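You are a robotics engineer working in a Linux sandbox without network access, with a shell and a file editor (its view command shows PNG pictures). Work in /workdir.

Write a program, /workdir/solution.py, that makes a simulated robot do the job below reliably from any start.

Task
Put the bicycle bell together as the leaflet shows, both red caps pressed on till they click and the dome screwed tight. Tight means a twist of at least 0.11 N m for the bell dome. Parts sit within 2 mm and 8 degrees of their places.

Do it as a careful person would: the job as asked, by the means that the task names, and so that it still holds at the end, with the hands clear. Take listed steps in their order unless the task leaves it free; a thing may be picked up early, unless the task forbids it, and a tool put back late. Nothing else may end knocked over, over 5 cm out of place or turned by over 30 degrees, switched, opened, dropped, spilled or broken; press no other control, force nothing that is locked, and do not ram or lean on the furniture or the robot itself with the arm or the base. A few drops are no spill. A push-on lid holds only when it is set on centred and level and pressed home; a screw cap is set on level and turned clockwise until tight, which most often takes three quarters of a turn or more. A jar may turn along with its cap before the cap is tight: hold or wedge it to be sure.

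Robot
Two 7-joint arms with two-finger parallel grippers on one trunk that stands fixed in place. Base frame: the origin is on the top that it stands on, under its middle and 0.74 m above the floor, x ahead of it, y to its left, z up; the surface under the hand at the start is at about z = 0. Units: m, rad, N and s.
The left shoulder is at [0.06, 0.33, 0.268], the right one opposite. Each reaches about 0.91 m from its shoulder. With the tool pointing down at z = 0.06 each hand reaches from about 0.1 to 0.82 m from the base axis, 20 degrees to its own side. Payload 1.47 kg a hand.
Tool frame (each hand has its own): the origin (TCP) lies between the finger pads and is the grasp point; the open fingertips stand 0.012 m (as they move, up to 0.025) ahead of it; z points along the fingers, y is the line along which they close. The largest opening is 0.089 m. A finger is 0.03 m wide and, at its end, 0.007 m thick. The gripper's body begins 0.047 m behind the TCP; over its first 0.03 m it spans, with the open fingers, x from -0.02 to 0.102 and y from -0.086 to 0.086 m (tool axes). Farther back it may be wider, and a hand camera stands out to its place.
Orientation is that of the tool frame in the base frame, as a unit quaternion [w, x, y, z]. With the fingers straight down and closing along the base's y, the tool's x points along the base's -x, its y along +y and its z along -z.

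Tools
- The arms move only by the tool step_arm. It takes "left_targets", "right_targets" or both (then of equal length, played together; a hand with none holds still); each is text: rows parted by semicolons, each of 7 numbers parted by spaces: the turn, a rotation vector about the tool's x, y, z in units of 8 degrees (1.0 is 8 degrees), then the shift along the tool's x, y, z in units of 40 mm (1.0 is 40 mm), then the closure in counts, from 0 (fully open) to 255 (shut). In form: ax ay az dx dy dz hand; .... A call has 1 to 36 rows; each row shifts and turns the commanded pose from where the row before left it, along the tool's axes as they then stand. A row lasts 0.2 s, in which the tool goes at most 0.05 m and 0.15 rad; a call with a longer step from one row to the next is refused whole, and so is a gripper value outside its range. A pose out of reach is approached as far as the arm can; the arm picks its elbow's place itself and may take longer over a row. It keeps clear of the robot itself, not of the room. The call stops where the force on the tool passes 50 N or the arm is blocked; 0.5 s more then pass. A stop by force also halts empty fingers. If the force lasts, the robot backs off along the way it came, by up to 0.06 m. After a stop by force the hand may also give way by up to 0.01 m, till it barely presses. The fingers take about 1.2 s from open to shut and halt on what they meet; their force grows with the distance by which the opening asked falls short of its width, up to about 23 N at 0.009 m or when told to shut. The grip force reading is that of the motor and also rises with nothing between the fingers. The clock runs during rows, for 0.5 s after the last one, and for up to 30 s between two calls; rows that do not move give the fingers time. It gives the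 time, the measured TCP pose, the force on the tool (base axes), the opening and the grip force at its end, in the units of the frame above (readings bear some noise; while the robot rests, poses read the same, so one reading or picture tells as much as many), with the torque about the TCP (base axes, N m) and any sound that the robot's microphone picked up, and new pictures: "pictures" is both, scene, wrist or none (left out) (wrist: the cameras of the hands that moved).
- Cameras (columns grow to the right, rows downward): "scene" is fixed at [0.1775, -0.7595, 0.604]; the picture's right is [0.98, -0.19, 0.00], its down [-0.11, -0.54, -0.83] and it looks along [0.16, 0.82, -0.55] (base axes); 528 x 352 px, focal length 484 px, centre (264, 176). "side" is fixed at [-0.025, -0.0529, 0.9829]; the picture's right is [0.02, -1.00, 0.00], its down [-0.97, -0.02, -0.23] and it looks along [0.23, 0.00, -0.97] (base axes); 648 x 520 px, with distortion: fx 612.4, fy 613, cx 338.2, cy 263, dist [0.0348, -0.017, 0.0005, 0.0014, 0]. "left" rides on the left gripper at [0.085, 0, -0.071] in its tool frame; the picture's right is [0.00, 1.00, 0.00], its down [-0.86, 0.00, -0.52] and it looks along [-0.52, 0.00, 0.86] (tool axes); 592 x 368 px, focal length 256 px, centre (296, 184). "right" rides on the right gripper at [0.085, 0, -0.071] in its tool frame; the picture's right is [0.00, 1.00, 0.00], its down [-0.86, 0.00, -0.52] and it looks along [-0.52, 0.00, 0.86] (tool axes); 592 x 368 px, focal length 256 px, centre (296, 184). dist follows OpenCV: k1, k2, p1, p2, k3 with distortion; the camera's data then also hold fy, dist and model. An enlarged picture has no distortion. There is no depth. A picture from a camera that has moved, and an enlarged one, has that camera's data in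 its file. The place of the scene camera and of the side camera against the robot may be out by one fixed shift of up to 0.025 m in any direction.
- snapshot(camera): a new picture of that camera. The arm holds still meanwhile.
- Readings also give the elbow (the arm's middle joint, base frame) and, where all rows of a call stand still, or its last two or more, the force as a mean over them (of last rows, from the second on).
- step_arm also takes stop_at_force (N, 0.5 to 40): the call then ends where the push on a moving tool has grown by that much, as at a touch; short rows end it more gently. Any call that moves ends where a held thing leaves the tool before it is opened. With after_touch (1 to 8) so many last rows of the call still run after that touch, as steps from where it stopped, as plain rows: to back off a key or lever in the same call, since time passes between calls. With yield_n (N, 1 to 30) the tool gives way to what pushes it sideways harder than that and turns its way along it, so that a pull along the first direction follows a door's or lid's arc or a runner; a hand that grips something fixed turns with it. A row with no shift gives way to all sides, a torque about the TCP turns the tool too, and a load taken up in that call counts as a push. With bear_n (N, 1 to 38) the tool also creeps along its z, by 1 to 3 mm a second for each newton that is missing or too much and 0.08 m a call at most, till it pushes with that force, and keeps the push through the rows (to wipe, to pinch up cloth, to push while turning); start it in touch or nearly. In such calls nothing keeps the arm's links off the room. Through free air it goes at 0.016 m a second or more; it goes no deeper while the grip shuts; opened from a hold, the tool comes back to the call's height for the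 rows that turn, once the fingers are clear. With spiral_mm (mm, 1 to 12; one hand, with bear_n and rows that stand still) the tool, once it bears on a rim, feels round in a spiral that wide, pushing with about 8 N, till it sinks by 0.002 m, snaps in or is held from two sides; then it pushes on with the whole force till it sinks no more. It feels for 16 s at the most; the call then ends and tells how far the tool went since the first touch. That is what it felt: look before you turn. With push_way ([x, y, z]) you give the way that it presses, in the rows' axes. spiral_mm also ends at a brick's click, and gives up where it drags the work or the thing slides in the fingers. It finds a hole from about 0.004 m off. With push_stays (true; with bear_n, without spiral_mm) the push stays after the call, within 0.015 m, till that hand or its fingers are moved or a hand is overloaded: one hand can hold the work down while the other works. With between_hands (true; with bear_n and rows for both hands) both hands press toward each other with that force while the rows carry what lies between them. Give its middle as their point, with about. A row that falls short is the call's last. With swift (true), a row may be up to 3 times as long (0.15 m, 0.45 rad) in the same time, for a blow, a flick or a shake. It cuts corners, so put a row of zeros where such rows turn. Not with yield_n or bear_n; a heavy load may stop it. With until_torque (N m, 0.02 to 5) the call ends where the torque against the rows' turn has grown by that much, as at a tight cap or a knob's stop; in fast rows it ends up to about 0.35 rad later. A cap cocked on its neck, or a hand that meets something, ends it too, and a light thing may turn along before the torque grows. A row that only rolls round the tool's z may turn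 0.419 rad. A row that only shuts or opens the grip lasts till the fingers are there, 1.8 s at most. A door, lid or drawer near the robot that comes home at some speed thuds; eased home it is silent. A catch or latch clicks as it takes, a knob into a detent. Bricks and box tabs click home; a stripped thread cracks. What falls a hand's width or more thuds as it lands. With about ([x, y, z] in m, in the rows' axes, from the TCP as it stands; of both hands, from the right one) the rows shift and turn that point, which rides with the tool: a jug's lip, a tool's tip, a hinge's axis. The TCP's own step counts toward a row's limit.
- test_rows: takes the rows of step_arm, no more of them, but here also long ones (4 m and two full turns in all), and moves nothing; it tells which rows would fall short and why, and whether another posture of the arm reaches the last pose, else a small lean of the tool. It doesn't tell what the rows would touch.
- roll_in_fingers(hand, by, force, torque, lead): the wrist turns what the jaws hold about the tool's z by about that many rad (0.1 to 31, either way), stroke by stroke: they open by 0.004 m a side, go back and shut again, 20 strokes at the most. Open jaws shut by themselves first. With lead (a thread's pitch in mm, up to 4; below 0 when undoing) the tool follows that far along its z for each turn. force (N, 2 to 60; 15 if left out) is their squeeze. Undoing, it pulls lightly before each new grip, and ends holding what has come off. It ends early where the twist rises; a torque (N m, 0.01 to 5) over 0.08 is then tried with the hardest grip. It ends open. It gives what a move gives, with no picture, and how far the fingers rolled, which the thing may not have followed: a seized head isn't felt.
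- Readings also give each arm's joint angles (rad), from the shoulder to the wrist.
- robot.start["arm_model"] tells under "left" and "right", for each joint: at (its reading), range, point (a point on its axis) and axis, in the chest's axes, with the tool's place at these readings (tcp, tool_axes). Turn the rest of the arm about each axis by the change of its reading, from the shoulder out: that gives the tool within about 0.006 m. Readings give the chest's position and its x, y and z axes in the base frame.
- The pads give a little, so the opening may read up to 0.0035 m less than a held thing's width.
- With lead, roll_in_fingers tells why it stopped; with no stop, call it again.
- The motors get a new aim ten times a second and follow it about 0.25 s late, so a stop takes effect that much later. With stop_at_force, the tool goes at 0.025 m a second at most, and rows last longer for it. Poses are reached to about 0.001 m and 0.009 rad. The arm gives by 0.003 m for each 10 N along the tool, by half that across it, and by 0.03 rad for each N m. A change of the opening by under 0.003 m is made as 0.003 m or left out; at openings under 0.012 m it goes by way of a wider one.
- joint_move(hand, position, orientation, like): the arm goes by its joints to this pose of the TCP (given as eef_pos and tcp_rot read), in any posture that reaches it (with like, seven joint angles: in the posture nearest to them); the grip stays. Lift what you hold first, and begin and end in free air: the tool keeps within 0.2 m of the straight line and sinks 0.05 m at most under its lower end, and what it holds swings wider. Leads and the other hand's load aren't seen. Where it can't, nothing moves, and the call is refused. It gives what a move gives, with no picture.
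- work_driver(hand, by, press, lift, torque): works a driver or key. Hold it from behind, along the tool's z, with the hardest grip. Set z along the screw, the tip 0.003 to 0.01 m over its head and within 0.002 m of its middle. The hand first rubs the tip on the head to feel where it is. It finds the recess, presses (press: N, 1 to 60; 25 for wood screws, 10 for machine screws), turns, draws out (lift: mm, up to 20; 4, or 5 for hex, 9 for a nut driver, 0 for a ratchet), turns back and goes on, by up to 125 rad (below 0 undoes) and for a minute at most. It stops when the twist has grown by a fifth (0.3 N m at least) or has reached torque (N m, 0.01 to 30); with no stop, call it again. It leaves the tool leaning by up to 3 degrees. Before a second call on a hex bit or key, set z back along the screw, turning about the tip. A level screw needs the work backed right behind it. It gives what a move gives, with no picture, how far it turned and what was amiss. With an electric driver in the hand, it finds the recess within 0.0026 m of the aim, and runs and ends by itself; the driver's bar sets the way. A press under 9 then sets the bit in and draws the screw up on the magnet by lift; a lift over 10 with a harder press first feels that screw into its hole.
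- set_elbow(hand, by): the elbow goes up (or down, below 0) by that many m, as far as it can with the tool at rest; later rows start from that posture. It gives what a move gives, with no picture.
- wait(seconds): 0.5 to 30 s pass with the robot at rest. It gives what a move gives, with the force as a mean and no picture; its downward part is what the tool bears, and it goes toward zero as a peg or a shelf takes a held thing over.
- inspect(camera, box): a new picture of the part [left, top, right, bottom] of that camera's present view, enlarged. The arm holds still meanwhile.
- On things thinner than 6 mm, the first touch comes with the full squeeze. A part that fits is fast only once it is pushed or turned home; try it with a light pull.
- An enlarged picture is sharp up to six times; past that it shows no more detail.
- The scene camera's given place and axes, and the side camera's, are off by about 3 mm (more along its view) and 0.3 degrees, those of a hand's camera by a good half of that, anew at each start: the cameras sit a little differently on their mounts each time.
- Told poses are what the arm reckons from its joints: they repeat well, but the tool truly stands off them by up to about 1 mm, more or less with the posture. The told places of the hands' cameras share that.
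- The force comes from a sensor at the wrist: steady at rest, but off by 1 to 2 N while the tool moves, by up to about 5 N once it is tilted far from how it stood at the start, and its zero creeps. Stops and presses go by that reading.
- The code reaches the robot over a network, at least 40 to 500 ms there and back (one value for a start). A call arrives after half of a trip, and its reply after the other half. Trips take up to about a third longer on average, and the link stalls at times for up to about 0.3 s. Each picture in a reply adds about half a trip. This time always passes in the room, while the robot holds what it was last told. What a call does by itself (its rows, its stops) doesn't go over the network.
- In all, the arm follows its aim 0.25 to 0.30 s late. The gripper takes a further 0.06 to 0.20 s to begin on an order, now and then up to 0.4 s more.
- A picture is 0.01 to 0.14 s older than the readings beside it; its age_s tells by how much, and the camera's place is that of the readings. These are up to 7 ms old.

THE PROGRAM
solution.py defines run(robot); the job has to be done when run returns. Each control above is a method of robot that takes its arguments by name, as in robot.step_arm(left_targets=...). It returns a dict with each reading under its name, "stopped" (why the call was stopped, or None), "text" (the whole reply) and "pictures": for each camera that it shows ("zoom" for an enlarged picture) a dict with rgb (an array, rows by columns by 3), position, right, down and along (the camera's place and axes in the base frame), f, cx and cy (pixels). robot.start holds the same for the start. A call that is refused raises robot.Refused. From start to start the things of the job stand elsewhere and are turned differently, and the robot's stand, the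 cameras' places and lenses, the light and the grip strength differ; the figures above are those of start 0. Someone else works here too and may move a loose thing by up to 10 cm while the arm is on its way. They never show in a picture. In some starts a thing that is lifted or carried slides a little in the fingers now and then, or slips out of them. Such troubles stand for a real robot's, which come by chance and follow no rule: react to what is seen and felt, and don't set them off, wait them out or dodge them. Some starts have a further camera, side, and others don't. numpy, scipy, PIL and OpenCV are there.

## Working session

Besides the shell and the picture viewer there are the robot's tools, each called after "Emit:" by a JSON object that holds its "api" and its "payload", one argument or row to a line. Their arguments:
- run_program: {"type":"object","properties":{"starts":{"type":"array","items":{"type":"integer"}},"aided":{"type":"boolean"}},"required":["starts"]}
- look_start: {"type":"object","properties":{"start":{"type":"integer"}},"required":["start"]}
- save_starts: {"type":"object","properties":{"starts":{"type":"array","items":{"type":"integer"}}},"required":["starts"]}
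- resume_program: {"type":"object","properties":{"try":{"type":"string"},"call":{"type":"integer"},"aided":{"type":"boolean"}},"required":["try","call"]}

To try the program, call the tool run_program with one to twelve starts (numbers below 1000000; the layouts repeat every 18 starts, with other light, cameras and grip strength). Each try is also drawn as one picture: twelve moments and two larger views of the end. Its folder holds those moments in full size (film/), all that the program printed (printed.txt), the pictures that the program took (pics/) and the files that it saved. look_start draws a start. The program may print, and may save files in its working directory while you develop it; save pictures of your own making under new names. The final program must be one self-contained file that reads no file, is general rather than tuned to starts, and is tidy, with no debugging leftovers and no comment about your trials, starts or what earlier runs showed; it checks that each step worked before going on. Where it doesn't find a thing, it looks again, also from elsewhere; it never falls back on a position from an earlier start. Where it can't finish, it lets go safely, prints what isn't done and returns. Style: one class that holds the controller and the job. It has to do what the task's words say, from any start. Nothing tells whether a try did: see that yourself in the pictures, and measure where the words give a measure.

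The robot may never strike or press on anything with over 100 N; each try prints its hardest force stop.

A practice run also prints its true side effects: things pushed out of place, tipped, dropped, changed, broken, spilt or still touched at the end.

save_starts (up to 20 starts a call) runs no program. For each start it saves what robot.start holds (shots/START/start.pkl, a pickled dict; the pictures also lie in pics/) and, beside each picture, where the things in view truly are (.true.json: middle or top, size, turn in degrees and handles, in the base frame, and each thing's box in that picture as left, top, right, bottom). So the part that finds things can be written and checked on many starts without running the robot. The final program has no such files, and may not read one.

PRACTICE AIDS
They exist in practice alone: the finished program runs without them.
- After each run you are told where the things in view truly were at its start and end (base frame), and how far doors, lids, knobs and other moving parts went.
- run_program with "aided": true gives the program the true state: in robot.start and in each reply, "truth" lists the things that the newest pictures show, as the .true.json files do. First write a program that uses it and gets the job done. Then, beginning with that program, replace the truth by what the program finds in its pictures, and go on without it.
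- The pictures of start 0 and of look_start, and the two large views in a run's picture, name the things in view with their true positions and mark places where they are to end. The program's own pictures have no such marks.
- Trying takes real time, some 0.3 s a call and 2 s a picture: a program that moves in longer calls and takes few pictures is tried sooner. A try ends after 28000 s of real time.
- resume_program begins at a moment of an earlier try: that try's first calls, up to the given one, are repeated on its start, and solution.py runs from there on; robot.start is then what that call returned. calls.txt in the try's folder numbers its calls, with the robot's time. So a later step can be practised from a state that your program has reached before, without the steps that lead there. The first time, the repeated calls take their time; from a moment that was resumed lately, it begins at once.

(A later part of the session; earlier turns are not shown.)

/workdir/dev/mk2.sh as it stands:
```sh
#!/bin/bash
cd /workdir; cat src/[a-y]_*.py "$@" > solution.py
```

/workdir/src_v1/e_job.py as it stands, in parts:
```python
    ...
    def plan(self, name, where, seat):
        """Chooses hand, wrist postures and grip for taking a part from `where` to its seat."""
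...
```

```bash
cd /workdir; cat src/e_job.py
```

```text
    # ------------------------------------------------------------------------------ picking

    @staticmethod
    def grips(name, seat):
        """Ways to hold a part that leave the fingers room at its seat, each with a cost."""
        kind = KINDS[name]
        inward = -1 if seat[1, 3] > 0 else 1
        for side in (1, -1):
            if name == "dome":
                styles = [(90 * side - 47, offset, pitch) for offset, pitch in ((0, 0), (9, 0), (-9, 0), (9, 15), (-9, -15))]
            else:
                offset = -side * inward * {"gear": 9.5, "ring": 7, "cap": 7}.get(name, 0)
                styles = [(90 * side, offset, pitch) for pitch in (0, -15 * side * inward)[:1 + (name != "lever")]]
            for facing, offset, pitch in styles:
                tips = hand_pose((-18.3 * (name == "lever"), 0, kind.tips), facing, pitch)
                yield (abs(pitch) / 6 + (name == "dome") * abs(offset) / 6,
                       tips @ shift(offset, 0, -tip_reach(kind.width)))

    def plans(self, name, where, seat):
        """The ways to take a part from `where` to its seat, easiest first."""
        kind, plans = KINDS[name], []
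        for awkward, grip in self.grips(name, seat):
            def efforts(hand, goal):
                return [self.effort(hand, goal, wrist) + 0.3 * min(10, self.effort(hand, shift(z=90) @ goal, wrist))
                        for wrist in WRISTS]

            at_seat = {hand: efforts(hand, self.known["stand"][0] @ seat @ grip) for hand in HANDS}
            for turn in range(0, 360, 36 if name == "gear" else kind.period or 24):
                take = where @ spin(turn) @ grip
                gap = min(self.clearance(shift(*where[:3, 2] * lift) @ take, kind.opening) for lift in (0, 40))
                for hand in HANDS:
                    if gap < 1 or min(at_seat[hand]) > 8:
                        continue
                    for wrist, cost in zip(WRISTS, efforts(hand, take)):
                        onward, seat_wrist = min((effort + (other != wrist), other)
                                                 for effort, other in zip(at_seat[hand], WRISTS))
                        cost += awkward + onward + 0.3 * (hand != self.hand) + max(0, 20 - gap) / 5
                        plans.append(Plan(cost, hand, wrist, seat_wrist, turn, grip))
            if min((plan.cost for plan in plans), default=9) < 0:
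                break
        return sorted((plan for plan in plans if plan.cost < 30), key=lambda plan: plan.cost)

    def measure(self, name, views, guess, radius):
        """A part's pose from two views, and how well they show it."""
        free = 4 if name == "dome" else 0.3
        views = [crisp(view) for view in views] if name == "dome" else views
        return cross_sight(views, KINDS[name].shape, [guess], radius,
                           (5, 5, 2, free, free, 10 if KINDS[name].period else 0.1))

    def in_hand(self, name, guess):
        """Where the part sits in the tool frame; it may have slid since it sat at `guess`."""
        kind = KINDS[name]
        if abs(self.width() - kind.width) > 2 + kind.width / 12:
            raise Hitch(f"the {name} is not in the fingers")
        view = self.look(carry(self.tool() @ guess, (0, 0, 15 * (name == "dome"))), 2 * kind.patch[1] + 12)
        view = crisp(view) if name == "dome" else view
        guess = view["tool"] @ guess
        turns = (0, -6, 6) if name == "gear" else (0,)
        spare = 4 if kind.period else 0.1
        where, share = max((fit([view], kind.shape, guess @ spin(turn), (0.4, 0.4, 0.4, 2, 2, spare)) for turn in turns),
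                           key=lambda result: result[1])
        if share < 0.6 or np.linalg.norm((where - guess)[:3, 3]) > 1:
            tilts = [guess @ spin(turn) @ pose(turn=guess[:3, :3].T @ view["tool"][:3, 1] * tilt)
                     for turn in turns for tilt in (0, -8, 8, -16, 16)]
            slid, slid_share = sight(view, kind.shape, tilts, 8, (3, 3, 3, 5, 5, spare))
            if slid_share > share:
                where, share = slid, slid_share
        if share < 0.4:
            raise Hitch(f"the {name} does not show in the fingers")
        return inverse(view["tool"]) @ where

    def approach(self, name, where, seat):
        """Brings an open hand over the part by the easiest plan that the arm can follow."""
        kind, plans = KINDS[name], self.plans(name, where, seat)
        centre = carry(where, (0, 0, 15 * (name == "dome")))
        for _ in range(min(len(plans), 16)):
            plan = min(plans, key=lambda other: other.cost)
            self.use(plan.hand)
            sights = self.hover(where @ spin(plan.turn) @ plan.grip, plan.wrist, where[:3, 2], 36,
                                centre, 2 * kind.patch[1] + 14, kind.opening)
            if sights:
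                return plan, *sights
            plans = [other._replace(cost=other.cost + 0.7 * (other[1:3] == plan[1:3]))
                     for other in plans if other is not plan]
        raise Hitch(f"no hand can get at the {name}")

    def pick(self, name, seat):
        """Takes a part of this kind so that it can go onto the seat; returns the wrist posture for that."""
        kind = KINDS[name]
        if not self.known[name]:
            raise Hitch(f"the {name} is not to be seen")
        guess = self.known[name].pop(0)
        plan, views, way_back = self.approach(name, guess, seat)
        where, share = self.measure(name, views, guess, 8)
        if share < 0.55:
            raise Hitch(f"the {name} is no longer where it was")
        if tilt_of(where) < 5:
            where = shift(*where[:3, 3]) @ spin(yaw_of(where))
        where = where @ spin(plan.turn)
        take = where @ plan.grip
        above = shift(*where[:3, 2] * (32 if name == "dome" else 20)) @ take
        if not (self.move(above, pace=10) and self.move(take, pace=3, stop_at_force=6)):
            raise Hitch(f"the fingers cannot get round the {name}")
        self.move(width=0)
        held = inverse(self.tool()) @ where
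        self.held = (name, held)
        self.move(shift(*where[:3, 2] * 20) @ take, pace=3)
        self.held = (name, self.in_hand(name, held))
        self.move(*way_back[1:], pace=20)
        return plan.seat_wrist

    # ------------------------------------------------------------------------------ placing

    def locate_seat(self, name, seat, views):
        """Measures the stand anew as this hand sees it, and for a peg's seat the rotor's turn as well."""
        screens = [[*view["screens"], (KINDS[name].shape, view["tool"] @ self.held[1])] for view in views]
        stand, share = cross_sight([{**view, "screens": own + self.assembly()[1:]} for view, own in zip(views, screens)],
                                   STAND, self.known["stand"], 5, (3, 3, 3, 0.1, 0.1, 1))
        if share > 0.5:
            self.known["stand"] = [shift(*stand[:3, 3]) @ spin(yaw_of(stand))]
        stand = self.known["stand"][0]
        if name not in ("ring", "cap"):
            return stand @ seat
        others = [pair for pair in self.assembly() if pair[0] is not ROTOR]
        hub = shift(z=19.5)
        rotor, share = sight({**views[0], "screens": screens[0] + others}, ROTOR,
                             [stand @ hub @ spin(turn) for turn in range(-24, 25, 6)], 1, (0.3, 0.3, 0.3, 1, 1, 5))
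        if share < 0.5:
            raise Hitch("the rotor does not show")
        return shift(*rotor[:2, 3], stand[2, 3]) @ spin(yaw_of(rotor)) @ seat

    def hold_for(self, place):
        """The hand's pose that brings the held part to this place."""
        name, held = self.held
        goal = place @ inverse(held)
        if name in ("lever", "rotor"):
            return goal
        squarely = wrap(yaw_of(self.aim[self.hand]) - yaw_of(goal))
        return place @ spin(squarely) @ inverse(held)

    def insert(self, name, goal):
        """Lowers the held part onto its pin, and feels for the pin if it lands on top of it."""
        def short():
            return self.tool()[2, 3] - goal[2, 3]

        if self.move(shift(z=KINDS[name].entry + 3) @ goal, pace=8, stop_at_force=6):
            self.move(shift(z=-0.5) @ goal, pace=1, rest=2, stop_at_force=4)
        if short() > 2.6:
            self.move(bear_n=8, spiral_mm=3, push_way=(-self.tool()[2, :3]).tolist())
            self.aim[self.hand] = self.tool()
        return short() < 2.6

    def press_cap(self, home):
        """Presses the held cap until it snaps, then turns the rotor square by it."""
        start, snapped = self.tool(), self.heard("snap", "click")
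        for _ in range(16):
            if snapped or self.force()[2] > 36:
                break
            drift = (inverse(start) @ self.tool())[1, 3]
            radial = np.cross(start[:3, 1], (0, 0, 1))
            ease = 0.15 * (self.force() @ radial) * radial - 0.7 * drift * start[:3, 1]
            self.move(shift(*ease[:2], -1.5) @ self.aim[self.hand], pace=0.75, rest=2)
            snapped = self.heard("snap", "click")
        self.move(home, pace=1.5, rest=2)
        if not snapped:
            raise Hitch("the cap did not click")

    def screw_dome(self, place):
        """Turns the dome down its thread in quarter turns, with the fingers clear of the lever, until tight."""
        first = yaw_of(place) + 43 + 180 * (abs(wrap(yaw_of(self.tool()) - yaw_of(place))) > 90)
        centre = (self.tool() @ self.held[1])[:3, 3]
        grip = shift(*-centre) @ self.aim[self.hand]

        def hand_at(turn):
            return shift(*centre) @ spin(-turn) @ grip

        snug = False
        for stroke in range(26):
            if not snug:
                self.move(*[hand_at(turn) for turn in np.linspace(7.5, 90, 12)], until_torque=0.07)
                snug = self.twist() > 0.04
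            turn = wrap(yaw_of(grip) - yaw_of(self.aim[self.hand]))
            while snug and turn < 89 and self.twist() < TIGHT:
                turn += 1.5 if self.twist() > 0.14 else 4
                self.move(hand_at(turn), rest=2)
            if self.twist() >= TIGHT:
                return
            snug = self.twist() > 0.04
            self.move(width=KINDS["dome"].opening - 2)
            centre = np.r_[centre[:2], place[2, 3] - min(THREAD, 0.2 * (stroke + 1))]
            grip = hand_pose((0, 0, KINDS["dome"].tips + tip_reach(KINDS["dome"].width)), first)
            self.move(hand_at(0))
            self.move(width=0)
        raise Hitch("the dome does not get tight")

    def check(self, name, place):
        """Looks whether a part that has been let go sits at its place."""
        kind = KINDS[name]
        view = self.look(carry(place, (0, 0, 15 * (name == "dome"))), 2 * kind.patch[1] + 20)
        view["screens"] += self.assembly()[1:] if name != "dome" else []
        guesses = [place @ spin(turn) for turn in ((0, -6, 6, -12, 12) if kind.period else (0,))]
        where, share = sight(crisp(view) if name == "dome" else view, kind.shape, guesses, 4,
                             (0.5, 0.5, 3, 3, 3, 10 if kind.period else 0.1))
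        error = inverse(place) @ where
        P("SEATED", name, error[:3, 3].round(2), turn_of(error).round(1), round(share, 2))

    def place(self, name, seat, wrist):
        """Brings the held part onto its seat, fastens it if it is to be fastened, and lets go."""
        kind, stand = KINDS[name], self.known["stand"][0]
        for wrist in (wrist, *[other for other in WRISTS if other != wrist]):
            sights = self.hover(stand @ seat @ inverse(self.held[1]), wrist, stand[:3, 2], kind.entry + 22,
                                carry(stand, (0, 0, 8)), 70)
            if sights:
                break
        else:
            raise Hitch(f"the hand cannot bring the {name} to the bell")
        self.held = (name, self.in_hand(name, self.held[1]))
        place = self.locate_seat(name, seat, sights[0])
        if not self.insert(name, self.hold_for(place)):
            raise Hitch(f"the {name} does not go on")
        self.in_hand(name, self.held[1])
        if name == "cap":
            place = self.known["stand"][0] @ seat
            self.press_cap(self.hold_for(place))
        if name == "dome":
            self.screw_dome(place)
            place = shift(z=-THREAD) @ place
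        self.move(width=kind.opening)
        self.held = None
        self.move(shift(z=kind.entry + 22) @ self.aim[self.hand], pace=8, rest=1)
        self.check(name, place)
        self.fitted.append((name, seat))

    def run(self):
        for self.hand in ("right", "left"):
            self.rise(400)
            self.park()
        self.survey()
        for name, seat in STEPS:
            for attempt in range(3):
                try:
                    wrist = self.pick(name, seat)
                    break
                except Hitch as hitch:
                    print(hitch)
                    if self.held:
                        self.look()
                        raise
                    self.survey()
            self.place(name, seat, wrist)
        self.park()
```

```bash
cd /workdir; python3 - <<'E'
import re
p='src/e_job.py'
s=open(p).read()
s=s.replace("""            if min((plan.cost for plan in plans), default=9) < 0:
                break
""","")
open(p,'w').write(s)
E
dev/mk2.sh dev/dbg.py; python3 -c "import ast;ast.parse(open('solution.py').read())"; nproc
```

```text
2
```

Emit:
{"api": "run_program", "payload": {
  "starts": [0,2,4,9]
}}

```text
start 0: the program ran to its end; ended at 318 s after 269 calls; force stops 0; side effects: bell cap is still touched; picture: runs/020_start0/film.png
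truly, at the start (base frame, m): thumb lever middle [0.3, 0.122, 0.027], turned -97.0 degrees; white gear middle [0.239, 0.132, 0.025], turned -97.0 degrees; yellow striker rotor middle [0.192, 0.138, 0.029], turned -97.0 degrees; brass striker ring middle [0.2, -0.179, 0.024], turned -95.0 degrees; brass striker ring middle [0.195, -0.231, 0.024], turned -95.0 degrees; red peg cap middle [0.154, -0.175, 0.024], turned -95.0 degrees; red peg cap middle [0.149, -0.227, 0.024], turned -95.0 degrees; bell dome middle [0.102, -0.016, 0.015], turned 172.0 degrees; rusty sprocket middle [0.293, -0.372, 0.026], turned -90.0 degrees; bell leaflet middle [0.499, -0.132, 0.133], turned -88.0 degrees; black sprocket middle [0.217, -0.336, 0.026], turned -90.0 degrees; red knurled ring middle [0.293, -0.452, 0.026], turned -90.0 degrees; gold sprocket middle [0.217, -0.412, 0.026], turned -90.0 degrees; sprocket board middle [0.255, -0.412, 0.014], turned -90.0 degrees; dome board middle [0.214, -0.207, 0.013], turned -95.0 degrees; gear board middle [0.251, 0.13, 0.014], turned -97.0 degrees
truly, at the end (base frame, m): thumb lever middle [0.212, -0.064, 0.079], turned -91.0 degrees; white gear middle [0.235, -0.074, 0.077], turned 178.0 degrees; yellow striker rotor middle [0.235, -0.06, 0.084], turned -95.0 degrees; brass striker ring middle [0.237, -0.044, 0.087], turned -4.0 degrees; brass striker ring middle [0.233, -0.075, 0.087], turned -148.0 degrees; red peg cap middle [0.237, -0.045, 0.093], turned 21.0 degrees; red peg cap middle [0.251, -0.182, 0.246], turned -95.0 degrees; bell dome middle [0.102, -0.016, 0.015], turned 172.0 degrees; dome board middle [0.214, -0.207, 0.013], turned -95.0 degrees; black sprocket middle [0.217, -0.336, 0.026], turned -90.0 degrees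; bell leaflet middle [0.499, -0.132, 0.133], turned -88.0 degrees; rusty sprocket middle [0.293, -0.372, 0.026], turned -90.0 degrees; gold sprocket middle [0.217, -0.412, 0.026], turned -90.0 degrees; sprocket board middle [0.255, -0.412, 0.014], turned -90.0 degrees; red knurled ring middle [0.293, -0.452, 0.026], turned -90.0 degrees; new silver sprocket middle [0.217, -0.488, 0.026], turned -90.0 degrees
<run_path>.Hitch: the hand cannot bring the cap to the bell

start 2: the program ran to its end; ended at 563 s after 365 calls; force stops 0; side effects: bell dome is still touched; picture: runs/020_start2/film.png
truly, at the start (base frame, m): thumb lever middle [0.232, 0.093, 0.027], turned -98.0 degrees; white gear middle [0.172, 0.104, 0.025], turned -98.0 degrees; yellow striker rotor middle [0.124, 0.111, 0.029], turned -98.0 degrees; brass striker ring middle [0.285, -0.182, 0.024], turned -87.0 degrees; brass striker ring middle [0.288, -0.234, 0.024], turned -87.0 degrees; red peg cap middle [0.239, -0.184, 0.024], turned -87.0 degrees; red peg cap middle [0.242, -0.236, 0.024], turned -87.0 degrees; bell dome middle [0.068, -0.106, 0.015], turned 142.0 degrees; bell leaflet middle [0.537, -0.085, 0.133], turned -81.0 degrees; rusty sprocket middle [0.293, -0.372, 0.026], turned -90.0 degrees; black sprocket middle [0.217, -0.336, 0.026], turned -90.0 degrees; red knurled ring middle [0.293, -0.452, 0.026], turned -90.0 degrees; gold sprocket middle [0.217, -0.412, 0.026], turned -90.0 degrees; dome board middle [0.302, -0.207, 0.013], turned -87.0 degrees; gear board middle [0.184, 0.102, 0.014], turned -98.0 degrees; sprocket board middle [0.255, -0.412, 0.014], turned -90.0 degrees
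truly, at the end (base frame, m): thumb lever middle [0.212, -0.064, 0.079], turned -91.0 degrees; white gear middle [0.235, -0.074, 0.077], turned -180.0 degrees; yellow striker rotor middle [0.235, -0.06, 0.084], turned -89.0 degrees; brass striker ring middle [0.235, -0.076, 0.087], turned -134.0 degrees; brass striker ring middle [0.235, -0.046, 0.087], turned 179.0 degrees; red peg cap middle [0.235, -0.045, 0.093], turned -109.0 degrees; red peg cap middle [0.235, -0.076, 0.093], turned 176.0 degrees; bell dome middle [0.235, -0.06, 0.094], turned 150.0 degrees; dome board middle [0.302, -0.207, 0.013], turned -87.0 degrees; gear board middle [0.184, 0.102, 0.014], turned -98.0 degrees; black sprocket middle [0.217, -0.336, 0.026], turned -90.0 degrees; bell leaflet middle [0.537, -0.085, 0.133], turned -81.0 degrees; rusty sprocket middle [0.293, -0.372, 0.026], turned -90.0 degrees; gold sprocket middle [0.217, -0.412, 0.026], turned -90.0 degrees; sprocket board middle [0.255, -0.412, 0.014], turned -90.0 degrees; red knurled ring middle [0.293, -0.452, 0.026], turned -90.0 degrees
<run_path>.Hitch: the dome does not get tight

start 4: the program ran to its end; ended at 201 s after 179 calls; force stops 0; side effects: bell ring is still touched; picture: runs/020_start4/film.png
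truly, at the start (base frame, m): thumb lever middle [0.237, 0.082, 0.027], turned -94.0 degrees; white gear middle [0.176, 0.089, 0.025], turned -94.0 degrees; yellow striker rotor middle [0.128, 0.092, 0.029], turned -94.0 degrees; brass striker ring middle [0.163, -0.169, 0.024], turned -92.0 degrees; brass striker ring middle [0.161, -0.221, 0.024], turned -92.0 degrees; red peg cap middle [0.117, -0.168, 0.024], turned -92.0 degrees; red peg cap middle [0.115, -0.22, 0.024], turned -92.0 degrees; bell dome middle [0.254, -0.249, 0.022], turned -96.0 degrees; bell leaflet middle [0.506, 0.015, 0.133], turned -92.0 degrees; cassette leaflet middle [0.504, -0.62, 0.133], turned -90.0 degrees; rusty sprocket middle [0.293, -0.372, 0.026], turned -90.0 degrees; red knurled ring middle [0.293, -0.452, 0.026], turned -90.0 degrees; sprocket board middle [0.255, -0.412, 0.014], turned -90.0 degrees; gold sprocket middle [0.217, -0.412, 0.026], turned -90.0 degrees; black sprocket middle [0.217, -0.336, 0.026], turned -90.0 degrees; gear board middle [0.188, 0.088, 0.014], turned -94.0 degrees
truly, at the end (base frame, m): thumb lever middle [0.212, -0.064, 0.079], turned -90.0 degrees; white gear middle [0.235, -0.074, 0.077], turned -163.0 degrees; yellow striker rotor middle [0.235, -0.06, 0.084], turned -89.0 degrees; brass striker ring middle [0.234, -0.044, 0.086], turned 4.0 degrees; brass striker ring middle [0.249, -0.178, 0.248], turned -91.0 degrees; red peg cap middle [0.117, -0.168, 0.024], turned -92.0 degrees; red peg cap middle [0.115, -0.22, 0.024], turned -92.0 degrees; bell dome middle [0.254, -0.249, 0.022], turned -96.0 degrees; dome board middle [0.178, -0.196, 0.013], turned -92.0 degrees; black sprocket middle [0.217, -0.336, 0.026], turned -90.0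 degrees; rusty sprocket middle [0.293, -0.372, 0.026], turned -90.0 degrees; gold sprocket middle [0.217, -0.412, 0.026], turned -90.0 degrees; sprocket board middle [0.255, -0.412, 0.014], turned -90.0 degrees; bell leaflet middle [0.506, 0.015, 0.133], turned -92.0 degrees; red knurled ring middle [0.293, -0.452, 0.026], turned -90.0 degrees; gear board middle [0.188, 0.088, 0.014], turned -94.0 degrees
<run_path>.Hitch: the hand cannot bring the ring to the bell

start 9: the program ran to its end; ended at 556 s after 382 calls; force stops 0; side effects: bell dome is still touched; picture: runs/020_start9/film.png
truly, at the start (base frame, m): thumb lever middle [0.267, 0.194, 0.027], turned -108.0 degrees; white gear middle [0.21, 0.214, 0.025], turned -108.0 degrees; yellow striker rotor middle [0.164, 0.229, 0.029], turned -108.0 degrees; brass striker ring middle [0.224, -0.082, 0.024], turned -86.0 degrees; brass striker ring middle [0.228, -0.134, 0.024], turned -86.0 degrees; red peg cap middle [0.179, -0.085, 0.024], turned -86.0 degrees; red peg cap middle [0.182, -0.137, 0.024], turned -86.0 degrees; bell dome middle [0.308, 0.013, 0.015], turned -158.0 degrees; bell leaflet middle [0.51, 0.048, 0.133], turned -79.0 degrees; gear board middle [0.221, 0.211, 0.014], turned -108.0 degrees; dome board middle [0.242, -0.106, 0.013], turned -86.0 degrees; rusty sprocket middle [0.293, -0.272, 0.026], turned -90.0 degrees; black sprocket middle [0.217, -0.236, 0.026], turned -90.0 degrees
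truly, at the end (base frame, m): thumb lever middle [0.212, 0.036, 0.079], turned -94.0 degrees; white gear middle [0.235, 0.026, 0.077], turned 148.0 degrees; yellow striker rotor middle [0.235, 0.04, 0.084], turned 92.0 degrees; brass striker ring middle [0.235, 0.025, 0.087], turned -130.0 degrees; brass striker ring middle [0.234, 0.055, 0.087], turned 12.0 degrees; red peg cap middle [0.234, 0.055, 0.093], turned -108.0 degrees; red peg cap middle [0.235, 0.024, 0.093], turned -110.0 degrees; bell dome middle [0.235, 0.04, 0.094], turned 94.0 degrees; dome board middle [0.242, -0.106, 0.013], turned -86.0 degrees; gear board middle [0.221, 0.211, 0.014], turned -108.0 degrees; bell leaflet middle [0.51, 0.048, 0.133], turned -79.0 degrees; black sprocket middle [0.217, -0.236, 0.026], turned -90.0 degrees; rusty sprocket middle [0.293, -0.272, 0.026], turned -90.0 degrees; gold sprocket middle [0.217, -0.312, 0.026], turned -90.0 degrees; sprocket board middle [0.255, -0.312, 0.014], turned -90.0 degrees; red knurled ring middle [0.293, -0.352, 0.026], turned -90.0 degrees
<run_path>.Hitch: the dome does not get tight
```

```bash
cd /workdir/runs; cut -c1-230 020_start2/trace.txt | sed -n 1,140p
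```

```text
1 move r [ 340.2 -313.5  400. ] -180 err [-0.1 -0.2 -0. ] F [-0.1  0.2  0.3] Tz 0.00 w 88.9  
4 swing r [ 300. -370.  520.] 0 err [-0.4 -0.5 -0.2] F [-0.2 -0.2 -0.3] Tz 0.01 w 88.9 [ -9 -31   0  95   0 116  -9]  
6 move l [390.3  31.8 400. ] 180 err [0.1 0.2 0.6] F [0.3 0.3 0.2] Tz -0.01 w 88.9  
9 swing l [300. 370. 520.] 0 err [-0.5  0.1 -0.4] F [0. 0. 0.] Tz 0.00 w 88.9 [-10 -31   0  95   0 116 -10]  
11 swing l [340. 200. 340.] 0 err [-0.3  0.5  0.1] F [-0.4  0.5 -0.6] Tz 0.01 w 88.9 [ 18 -43   8 137   0  74  24]  
12 move l [340. 200. 340.] 0 err [-0.3  0.3  0.1] F [-0.4  0.6 -0.6] Tz 0.02 w 60.1  
14 move l [340. 200. 340.] 0 err [-0.3  0.3  0.1] F [-0.4  0.5 -0.5] Tz 0.02 w 24.2  
   fit fingers v[0, 1] at [-0.56 -0.41  0.51] yaw -106.5 tilt 89.9 q 0.84 d [ 0.51 -0.56 -0.41 -0.07  0.07 -0.02]
   fit fingers v[0, 1] at [-0.56 -0.41  0.5 ] yaw -106.5 tilt 89.9 q 0.84 d [ 0.5  -0.56 -0.41 -0.07  0.06 -0.02]
   fit fingers v[0, 1] at [-0.56 -0.41  0.51] yaw -106.6 tilt 89.9 q 0.84 d [ 0.51 -0.56 -0.41 -0.07  0.07 -0.02]
16 move l [340. 200. 340.] 0 err [-0.4  0.3  0.2] F [-0.4  0.4 -0.5] Tz 0.02 w 0.0  
16 swing l [340. 200. 320.] 0 err [-0.1  0.2 -0.1] F [-0.2  0.1 -0.4] Tz 0.01 w 0.0 [ 18 -43   8 141   1  71  24]  
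   sight stand v[3] at [234.51 -60.44  72.87] yaw -0.1 tilt 0.2 q 0.83 d [ -0.49 -28.11   0.87  -0.06   0.14  -0.05]
   sight dome v[4] at [  62.99 -110.34   -3.65] yaw -0.0 tilt 1.6 q 0.91 d [-4.01 -3.01 -3.65 -1.51  0.46  0.  ]
   sight cap v[5] at [ 237.36 -187.07   26.  ] yaw -0.0 tilt 0.1 q 0.96 d [ 0.86  1.26 -1.   -0.07  0.06 -0.  ]
   sight cap v[6] at [ 239.93 -239.4    26.11] yaw -0.0 tilt 0.1 q 0.97 d [ 0.43  1.43 -0.89 -0.05  0.03 -0.  ]
   sight ring v[7] at [114.64 108.43  26.52] yaw -0.0 tilt 0.1 q 0.40 d [ -4.86 -15.24   1.52   0.1    0.01  -0.  ]
   sight ring v[8] at [113.89 106.44  24.26] yaw -0.0 tilt 0.2 q 0.35 d [ 0.39 14.27 -0.74  0.02 -0.15 -0.  ]
   sight ring v[9] at [114.37 107.79  23.85] yaw -0.0 tilt 0.1 q 0.32 d [ 2.37  3.62 -1.15 -0.04  0.04 -0.  ]
   sight rotor v[10] at [122.52 110.11  35.24] yaw 171.5 tilt 0.2 q 0.82 d [  4.52  -0.06  -1.26  -0.34  -0.14 171.52]
   sight gear v[11] at [172.34 103.97  31.43] yaw 9.6 tilt 0.3 q 0.83 d [ 6.34  2.8   1.93 -0.08  0.32  9.57]
   sight lever v[12] at [-25.45 -64.93  28.85] yaw 124.4 tilt 0.1 q 0.30 d [ -5.45  -5.6    1.85   0.12  -0.09 124.4 ]
   sight lever v[13] at [233.66  93.62  25.64] yaw -18.1 tilt 0.1 q 0.84 d [  7.66  -1.55  -1.36  -0.1   -0.06 -18.1 ]
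22 move l [340. 200. 320.] 0 err [ 0.   0.1 -0.2] F [-0.1  0.3 -0.5] Tz 0.02 w 0.0  
25 swing l [ 340.  -180.4  320. ] 0 err [ 0.6  0.1 -0.3] F [-0.6  0.3 -0.4] Tz 0.01 w 0.0 [ 91  19 -32  83  -1  75  61]  
   sight ring v[15] at [ 287.   -234.23   25.18] yaw -0.0 tilt 0.1 q 0.96 d [-0.5   0.    0.18  0.01 -0.06  0.  ]
   sight ring v[16] at [ 284.32 -182.24   24.87] yaw 0.0 tilt 0.0 q 0.80 d [-0.18 -0.51 -0.13 -0.01 -0.01  0.  ]
== pick lever
   plans 9 0.1s [(2.1, 'r', 0, 0, 0, 0), (3.7, 'l', -150, -150, 0, 0), (3.7, 'r', -150, -150, 0, 0)]
29 swing l [300. 370. 520.] 0 err [-0.3 -0.7  0.3] F [ 0.  -0.1  0.3] Tz 0.00 w 0.0 [ -9 -31   0  95   0 116 -10]  
30 swing r [ 340. -200.  340.] 0 err [-0.2 -0.2  0.5] F [ 0.4 -0.5 -0.1] Tz -0.01 w 88.9 [ 18 -43   8 138   0  74  24]  
32 move r [ 340. -200.  340.] 0 err [-0.2 -0.3  0.5] F [ 0.1 -0.   0.1] Tz 0.00 w 60.1  
33 move r [ 340. -200.  340.] 0 err [-0.2 -0.3  0.5] F [ 0.1  0.1 -0.1] Tz 0.00 w 24.2  
   fit fingers v[17, 18] at [ 0.33  0.85 -1.74] yaw 95.2 tilt 90.2 q 0.87 d [-1.74  0.33  0.85  0.16 -0.18 -0.02]
   fit fingers v[17, 18] at [ 0.33  0.85 -1.74] yaw 95.3 tilt 90.2 q 0.87 d [-1.74  0.33  0.85  0.16 -0.18 -0.02]
   fit fingers v[17, 18] at [ 0.33  0.85 -1.74] yaw 95.3 tilt 90.2 q 0.87 d [-1.74  0.33  0.85  0.16 -0.18 -0.02]
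36 swing r [194.4  33.  190. ] 72 err [-0.3 -1.1  1. ] F [0.1 0.1 0.1] Tz 0.00 w 24.2 [ 70 -13   0 138   0  56  -2]  
37 move r [194.4  33.  146. ] 72 err [-0.4  0.1  0.2] F [-0.2 -0.2  0.3] Tz 0.00 w 16.0  
39 move r [216.2  99.4  87. ] 72 err [-0.6  0.1  0.5] F [0.3 0.  0.2] Tz 0.00 w 16.0  
   cross_sight lever v[19, 20] at [235.15  95.6   27.67] yaw -17.9 tilt 0.1 q 0.79 d [ 0.8   2.35  2.03 -0.03  0.03  0.23]
41 move r [217.7 101.2  73. ] 72 err [-0.1  0.5  0.6] F [ 0.3  0.1 -0.1] Tz 0.00 w 16.0  
43 move r [217.7 101.2  53. ] 72 err [-0.3  0.4  0.2] F [ 0.4 -0.1  0.2] Tz 0.00 w 16.0  
44 move r [217.7 101.2  53. ] 72 err [-0.3  0.4  0.2] F [ 0.1  0.4 -0.1] Tz 0.00 w 4.3  
46 move r [217.7 101.2  73. ] 72 err [-0.1 -0.2  0.1] F [0.2 0.  0.2] Tz 0.00 w 4.3  
   fit lever v[21] at [234.94  95.96  47.65] yaw -18.2 tilt 0.5 q 0.83 d [ 0.37 -0.06 -0.21 -0.08  0.46 -0.33]
48 move r [194.4  33.  146. ] 72 err [-0.1 -0.3 -0. ] F [ 0.8  0.3 -0. ] Tz 0.00 w 4.3  
== place lever [   0.35   18.2    25.4  -126.68 -127.17   -0.65]
50 move r [194.4  33.  190. ] 72 err [ 0.2 -0.1 -0.5] F [0.3 0.2 0.4] Tz -0.01 w 4.3  
51 swing r [ 184.6 -128.4  200.2] 80 err [-0.2 -0.2 -0. ] F [ 0.3 -0.2 -0.1] Tz 0.00 w 4.3 [ 57 -49   1 160   1  69 -22]  
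52 move r [ 184.6 -128.4  200.2] 80 err [ 0.2  0.1 -0.2] F [ 0.3 -0.1 -0. ] Tz 0.00 w 4.3  
55 move r [196.4 -59.5 136.2] 80 err [-0.5  0.2 -0. ] F [ 0.2 -0.2 -0.1] Tz 0.00 w 4.3  
   fit lever v[24] at [214.46 -63.06 110.92] yaw -9.7 tilt 0.3 q 0.79 d [ 0.05 -0.2  -0.2   0.08 -0.22  0.26]
   cross_sight stand v[22, 23] at [234.99 -58.94  72.23] yaw -0.1 tilt 0.1 q 0.87 d [ 0.48  1.5  -0.63  0.05 -0.03 -0.06]
57 move r [196.8 -57.7 116.7] 80 err [-0.6 -0.7  0.3] F [0.2 0.3 0.2] Tz 0.00 w 4.3  
60 move r [196.8 -57.7 104.2] 80 err [-0.1 -0.  -0.5] F [ 0.2  0.1 -0.1] Tz -0.01 w 4.3 [ 58 -20   6 160   3  41 -18] FAIL  stopped in row 14 (right hand): touch
   fit lever v[25] at [214.96 -61.23  79.19] yaw -10.5 tilt 0.5 q 0.82 d [ 0.06 -0.08  0.14  0.22 -0.69 -0.26]
62 move r [196.8 -57.8 104.7] 80 err [-0. -0.  0.] F [-0.   0.4 -1.1] Tz -0.01 w 16.0  
63 move r [196.8 -57.8 135.7] 80 err [ 0.  -0.4  0.4] F [ 0.2 -0.   0.2] Tz 0.01 w 16.0  
   sight lever v[26] at [214.68 -61.3   79.81] yaw -12.1 tilt 2.5 q 0.79 d [-0.24 -0.45  0.58  2.1  -1.35 -1.95]
SEATED lever [-0.24 -0.45  0.58] [ 2.1 -1.4 -1.9] 0.79
== pick gear
   plans 150 0.8s [(0.6, 'r', 0, 0, 72, 0), (1.5, 'r', 0, 0, 36, 0), (1.6, 'r', 0, 0, 72, 0)]
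65 move r [196.8 -57.8 140. ] 80 err [ 0.1 -0.6 -0. ] F [ 0.1 -0.1  0.4] Tz 0.00 w 16.0  
66 move r [196.8 -57.8 190. ] 80 err [-0.7 -0.4  0.2] F [0.3 0.1 0.3] Tz -0.01 w 16.0  
69 swing r [251.6  92.5 190. ] 172 err [-0.3 -0.1 -0. ] F [-0.1  0.4  0.1] Tz 0.00 w 16.0 [  62    1    4  122    0   57 -106]  
70 move r [251.6  92.5 147.4] 172 err [-0.5  0.1  0.4] F [-0.2  0.2  0.3] Tz 0.00 w 28.1  
72 move r [182.  102.7  88.4] 172 err [ 0.3 -0.  -0.2] F [-0.1  0.2 -0. ] Tz 0.01 w 28.1  
   cross_sight gear v[27, 28] at [171.19 104.68  29.65] yaw 9.7 tilt 0.3 q 0.77 d [-1.    0.9  -1.79  0.05 -0.05  0.12]
74 move r [180.6 103.3  70.6] 172 err [ 0.2 -0.  -0.3] F [ 0.   0.  -0.1] Tz 0.00 w 28.1  
76 move r [180.6 103.3  50.6] 172 err [ 0.3 -0.3  0.1] F [-0.2  0.1  0. ] Tz 0.00 w 28.1  
77 move r [180.6 103.3  50.6] 172 err [-0.2 -0.2  0. ] F [-0.1 -0.1 -0.1] Tz 0.00 w 18.3  
79 move r [180.6 103.3  70.6] 172 err [-0.2  0.  -0.3] F [0.1 0.3 0.4] Tz 0.00 w 18.3  
   fit gear v[29] at [171.16 104.55  50.3 ] yaw 81.8 tilt 0.3 q 0.70 d [-0.27 -0.13  0.59  0.15 -0.21  0.08]
   fit gear v[29] at [171.18 105.01  50.13] yaw 78.8 tilt 2.5 q 0.49 d [ 0.2  -0.06  0.42 -1.54  2.04  3.18]
   fit gear v[29] at [170.81 104.7   49.66] yaw 87.4 tilt 3.7 q 0.31 d [-0.14  0.25 -0.04  3.22  1.74 -0.33]
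82 move r [251.6  92.5 147.4] 172 err [-0.5  0.3 -0.2] F [-0.2  0.2 -0. ] Tz 0.01 w 18.3  
== place gear [  9.7   -0.04  20.32 127.56 126.97  -0.9 ]
83 move r [251.6  92.5 190. ] 172 err [ 0.  -0.4  0.5] F [-0.1  0.4  0.1] Tz -0.01 w 18.3  
85 swing r [ 234.6 -152.5  197.1] 90 err [-0.4 -0.1 -0.1] F [0.1 0.3 0.1] Tz 0.00 w 18.3 [ 45 -45   0 159   0  67 -44]  
86 move r [ 234.6 -152.5  197.1] 90 err [-0.   0.1  0.1] F [ 0.3 -0.1  0.1] Tz 0.00 w 18.3  
89 move r [235.1 -82.5 133.7] 90 err [-0.1 -0.2  0.2] F [0.2 0.2 0.2] Tz -0.01 w 18.3  
   fit gear v[32] at [234.61 -73.11 113.49] yaw -0.0 tilt 0.2 q 0.77 d [ 0.02  0.15  0.2  -0.1  -0.17  0.02]
   fit gear v[32] at [234.64 -73.18 113.41] yaw -9.7 tilt 2.1 q 0.27 d [ 0.03  0.1   0.12  0.59  1.94 -3.71]
   fit gear v[32] at [234.62 -73.32 113.26] yaw 8.4 tilt 1.7 q 0.27 d [ 0.02 -0.06 -0.04  1.12 -1.4   2.44]
   cross_sight stand v[30, 31] at [235.08 -59.14  72.9 ] yaw 0.2 tilt 0.0 q 0.87 d [ 0.09 -0.2   0.66  0.02  0.02  0.29]
91 move r [235.3 -82.9 115.2] 90 err [ 0.1 -0.3  0.6] F [ 0.2  0.4 -0.1] Tz 0.00 w 18.3  
93 move r [235.3 -82.9 102.1] 90 err [ 0.6 -0.1 -8.1] F [1.1 0.7 0.7] Tz -0.01 w 18.3 [ 48 -21   7 159   4  43 -38] FAIL  stopped in row 8 (right hand): touch
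100 spiral r [235.3 -82.2 110.2] 90 err [ 0.  -0.5  7.8] F [-0.5  1.2 -0.9] Tz -0.01 w 18.3 [ 48 -20   7 160   4  41 -38] FAIL  the right tool went since the first touch: [-0.0003, 0.0002, 0.0] stopped in row 1 (right hand): it sa
   fit gear v[33] at [234.88 -72.03  82.42] yaw 0.2 tilt 0.1 q 0.68 d [ 0.    0.12  0.23 -0.11  0.27 -0.04]
   fit gear v[33] at [234.94 -72.05  82.37] yaw -9.0 tilt 4.5 q 0.27 d [ 0.05  0.11  0.18 -0.79  4.76 -3.18]
   fit gear v[33] at [234.97 -72.21  82.08] yaw 8.3 tilt 2.5 q 0.30 d [ 0.08 -0.07 -0.11  2.47  0.23  2.05]
101 move r [234.8 -82.2 102.4] 90 err [ 0.1 -0.1  0. ] F [ 0.   0.2 -0. ] Tz -0.01 w 28.5  
103 move r [234.8 -82.2 134. ] 90 err [ 0.6  0.2 -0.2] F [0.  0.3 0.3] Tz 0.00 w 28.5  
   sight gear v[34] at [234.72 -72.27  82.58] yaw 0.2 tilt 0.3 q 0.71 d [-0.4   0.87  0.18  0.25  0.06 -0.02]
SEATED gear [-0.4   0.87  0.18] [ 0.3  0.1 -0. ] 0.71
== pick rotor
   plans 34 0.3s [(2.1, 'l', -150, -150, 180, 0), (2.2, 'r', -150, -150, 180, 0), (2.3, 'l', -150, 0, 0, 0)]
104 move r [234.8 -82.2 140. ] 90 err [ 0.4 -0.1 -0.1] F [0.  0.3 0.3] Tz -0.01 w 28.5  
106 move r [234.8 -82.2 190. ] 90 err [-0.2  0.1  0.3] F [0.4 0.3 0.4] Tz -0.01 w 28.5  
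108 swing r [ 300. -370.  520.] 0 err [-0.1 -0.2 -0.1] F [0.3 0.1 0.1] Tz 0.01 w 28.5 [ -9 -31   0  95   0 116  -9]  
113 swing l [111.7  40.7 270. ] 82 err [ 0.2 -0.1 -0.1] F [ 0.2 -0.3  0.2] Tz 0.00 w 0.0 [ -12  -31   66  119 -151  -77  -55]  
115 move l [111.7  40.7 147.7] 82 err [ 0.2 -0.5  0.8] F [ 0.3 -0.5 -0. ] Tz 0.00 w 20.7  
117 move l [122.3 110.   88.7] 82 err [ 0.3 -0.2  0.1] F [ 0.3 -0.2 -0.2] Tz 0.00 w 20.7  
   cross_sight rotor v[35, 36] at [123.3  111.22  36.7 ] yaw 171.7 tilt 0.1 q 0.86 d [-0.61 -1.22  1.46  0.02 -0.28  0.19]
118 move l [123.3 111.2  74.1] 82 err [-0.1 -0.3 -0.4] F [ 0.4 -0.2 -0.1] Tz 0.00 w 20.7  
120 move l [123.3 111.2  54.1] 82 err [-0.   0.1  0.3] F [ 0.5 -0.7 -0.1] Tz 0.00 w 20.7  
122 move l [123.3 111.2  54.1] 82 err [0.1 0.1 0.3] F [ 0.4 -0.7 -0.2] Tz 0.00 w 12.1  
124 move l [123.3 111.2  74.1] 82 err [0.3 0.5 0.4] F [ 0.2 -0.2  0.1] Tz 0.00 w 12.1  
   fit rotor v[37] at [123.49 111.34  56.86] yaw -8.3 tilt 0.5 q 0.86 d [ 0.09 -0.07 -0.1  -0.1   0.46  0.06]
126 move l [111.7  40.7 147.7] 82 err [ 0.1 -0.3 -0. ] F [ 0.7 -0.3  0.3] Tz 0.01 w 12.1  
== place rotor [  -0.22    0.     17.2  -127.32 -127.05   -0.79]
127 move l [170.   40.7 190. ] 82 err [ 0.7 -0.   0. ] F [-0.2 -0.6  0.1] Tz 0.00 w 12.1  
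130 swing l [ 235.  -129.   204.6] 90 err [-0.7 -0.4  0.4] F [ 0.3 -0.3 -0.2] Tz -0.01 w 12.1 [ -85  -44  131   71 -148  -78  -42]  
130 move l [ 235.  -129.   204.6] 90 err [-0.1 -0.2 -0. ] F [ 0.3 -0.1  0. ] Tz 0.00 w 12.1  
133 move l [234.9 -59.  158.6] 90 err [0.4 0.5 0. ] F [ 0.1 -0.2 -0.1] Tz 0.01 w 12.1  
   fit rotor v[40] at [234.96 -58.71 141.77] yaw 0.1 tilt 0.4 q 0.82 d [-0.    0.04  0.02  0.13 -0.26  0.02]
   cross_sight stand v[38, 39] at [233.81 -59.29  72.08] yaw 0.1 tilt 0.1 q 0.84 d [-1.26 -0.15 -0.81 -0.02  0.13 -0.1 ]
135 move l [233.8 -59.2 138.8] 90 err [-0.2  0.1 -0.1] F [ 0.3 -0.6  0.1] Tz 0.00 w 12.1  
142 move l [233.8 -59.2 108.3] 90 err [-0.5  0.4 -0.2] F [ 0.3  0.  -0.9] Tz 0.00 w 12.1  
   fit rotor v[41] at [234.51 -59.46  91.28] yaw 0.1 tilt 0.4 q 0.79 d [ 0.01 -0.03 -0.01  0.06  0.14  0.02]
144 move l [233.8 -59.2 108.3] 90 err [-0.1  0.4  0.2] F [ 0.4 -0.1  0.1] Tz 0.00 w 21.1  
146 move l [233.8 -59.2 157.3] 90 err [0.1 0.  0.2] F [ 0.4 -0.7 -0.2] Tz -0.01 w 21.1  
   sight rotor v[42] at [234.21 -58.75  92.07] yaw 0.1 tilt 0.4 q 0.87 d [0.39 0.54 0.49 0.05 0.41 0.01]
SEATED rotor [0.39 0.54 0.49] [0.1 0.4 0. ] 0.87
== pick ring
   plans 239 3.2s [(0.5, 'l', 0, 0, 96, 0), (0.6, 'r', 0, 0, 264, 0), (0.6, 'l', 0, 0, 264, 0)]
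150 move l [233.8 -59.2 190. ] 90 err [ 0.5 -0.1  0. ] F [ 0.2 -0.4  0.2] Tz 0.00 w 21.1  
152 move l [250.  -59.2 270. ] 90 err [0.1 0.6 0.7] F [0.1 0.1 0.3] Tz 0.00 w 21.1  
156 swing l [ 243.8 -178.4  270. ] 6 err [ 0.1 -0.   0.1] F [-0.2 -0.2  0.1] Tz -0.01 w 21.1 [68 13  2 94 -1 73 76]  
158 move l [ 243.8 -178.4  145. ] 6 err [ 0.1  0.3 -0.6] F [-0.3 -0.3 -0.2] Tz 0.00 w 21.1  
161 move l [ 280.  -235.    81.6] 6 err [ 0.5  0.1 -0.1] F [-0.3 -0.5  0.1] Tz 0.00 w 21.1  
   cross_sight ring v[43, 44] at [ 287.6  -234.15   24.28] yaw -0.0 tilt 0.0 q 0.94 d [ 0.59  0.08 -0.91 -0.01  0.05 -0.  ]
162 move l [ 280.6 -234.9   64.7] 6 err [ 0.1 -0.1 -0.3] F [-0.2 -0.4 -0. ] Tz 0.00 w 21.1  
164 move l [ 280.6 -234.9   44.7] 6 err [0.1 0.3 0.3] F [-0.2 -0.5 -0. ] Tz 0.01 w 21.1  
165 move l [ 280.6 -234.9   44.7] 6 err [0.1 0.3 0.3] F [-0.1 -0.4 -0. ] Tz 0.00 w 14.0  
167 move l [ 280.6 -234.9   64.7] 6 err [ 0.1  0.6 -0.3] F [-0.2 -0.6 -0. ] Tz -0.01 w 14.0  
   fit ring v[45] at [ 287.49 -234.5    45.67] yaw 96.0 tilt 0.9 q 0.93 d [-0.22 -0.11  0.53  0.8  -0.04 -0.  ]
170 move l [ 243.8 -178.4  145. ] 6 err [-0.1  0.2 -0. ] F [-0.5 -0.3  0.2] Tz 0.00 w 14.0  
== place ring [   6.98   -0.02   19.59 -127.17  126.75   -1.11]
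171 move l [ 243.8 -178.4  190. ] 6 err [ 0.  -0.5  0.3] F [-0.3 -0.6  0.3] Tz 0.00 w 14.0  
```

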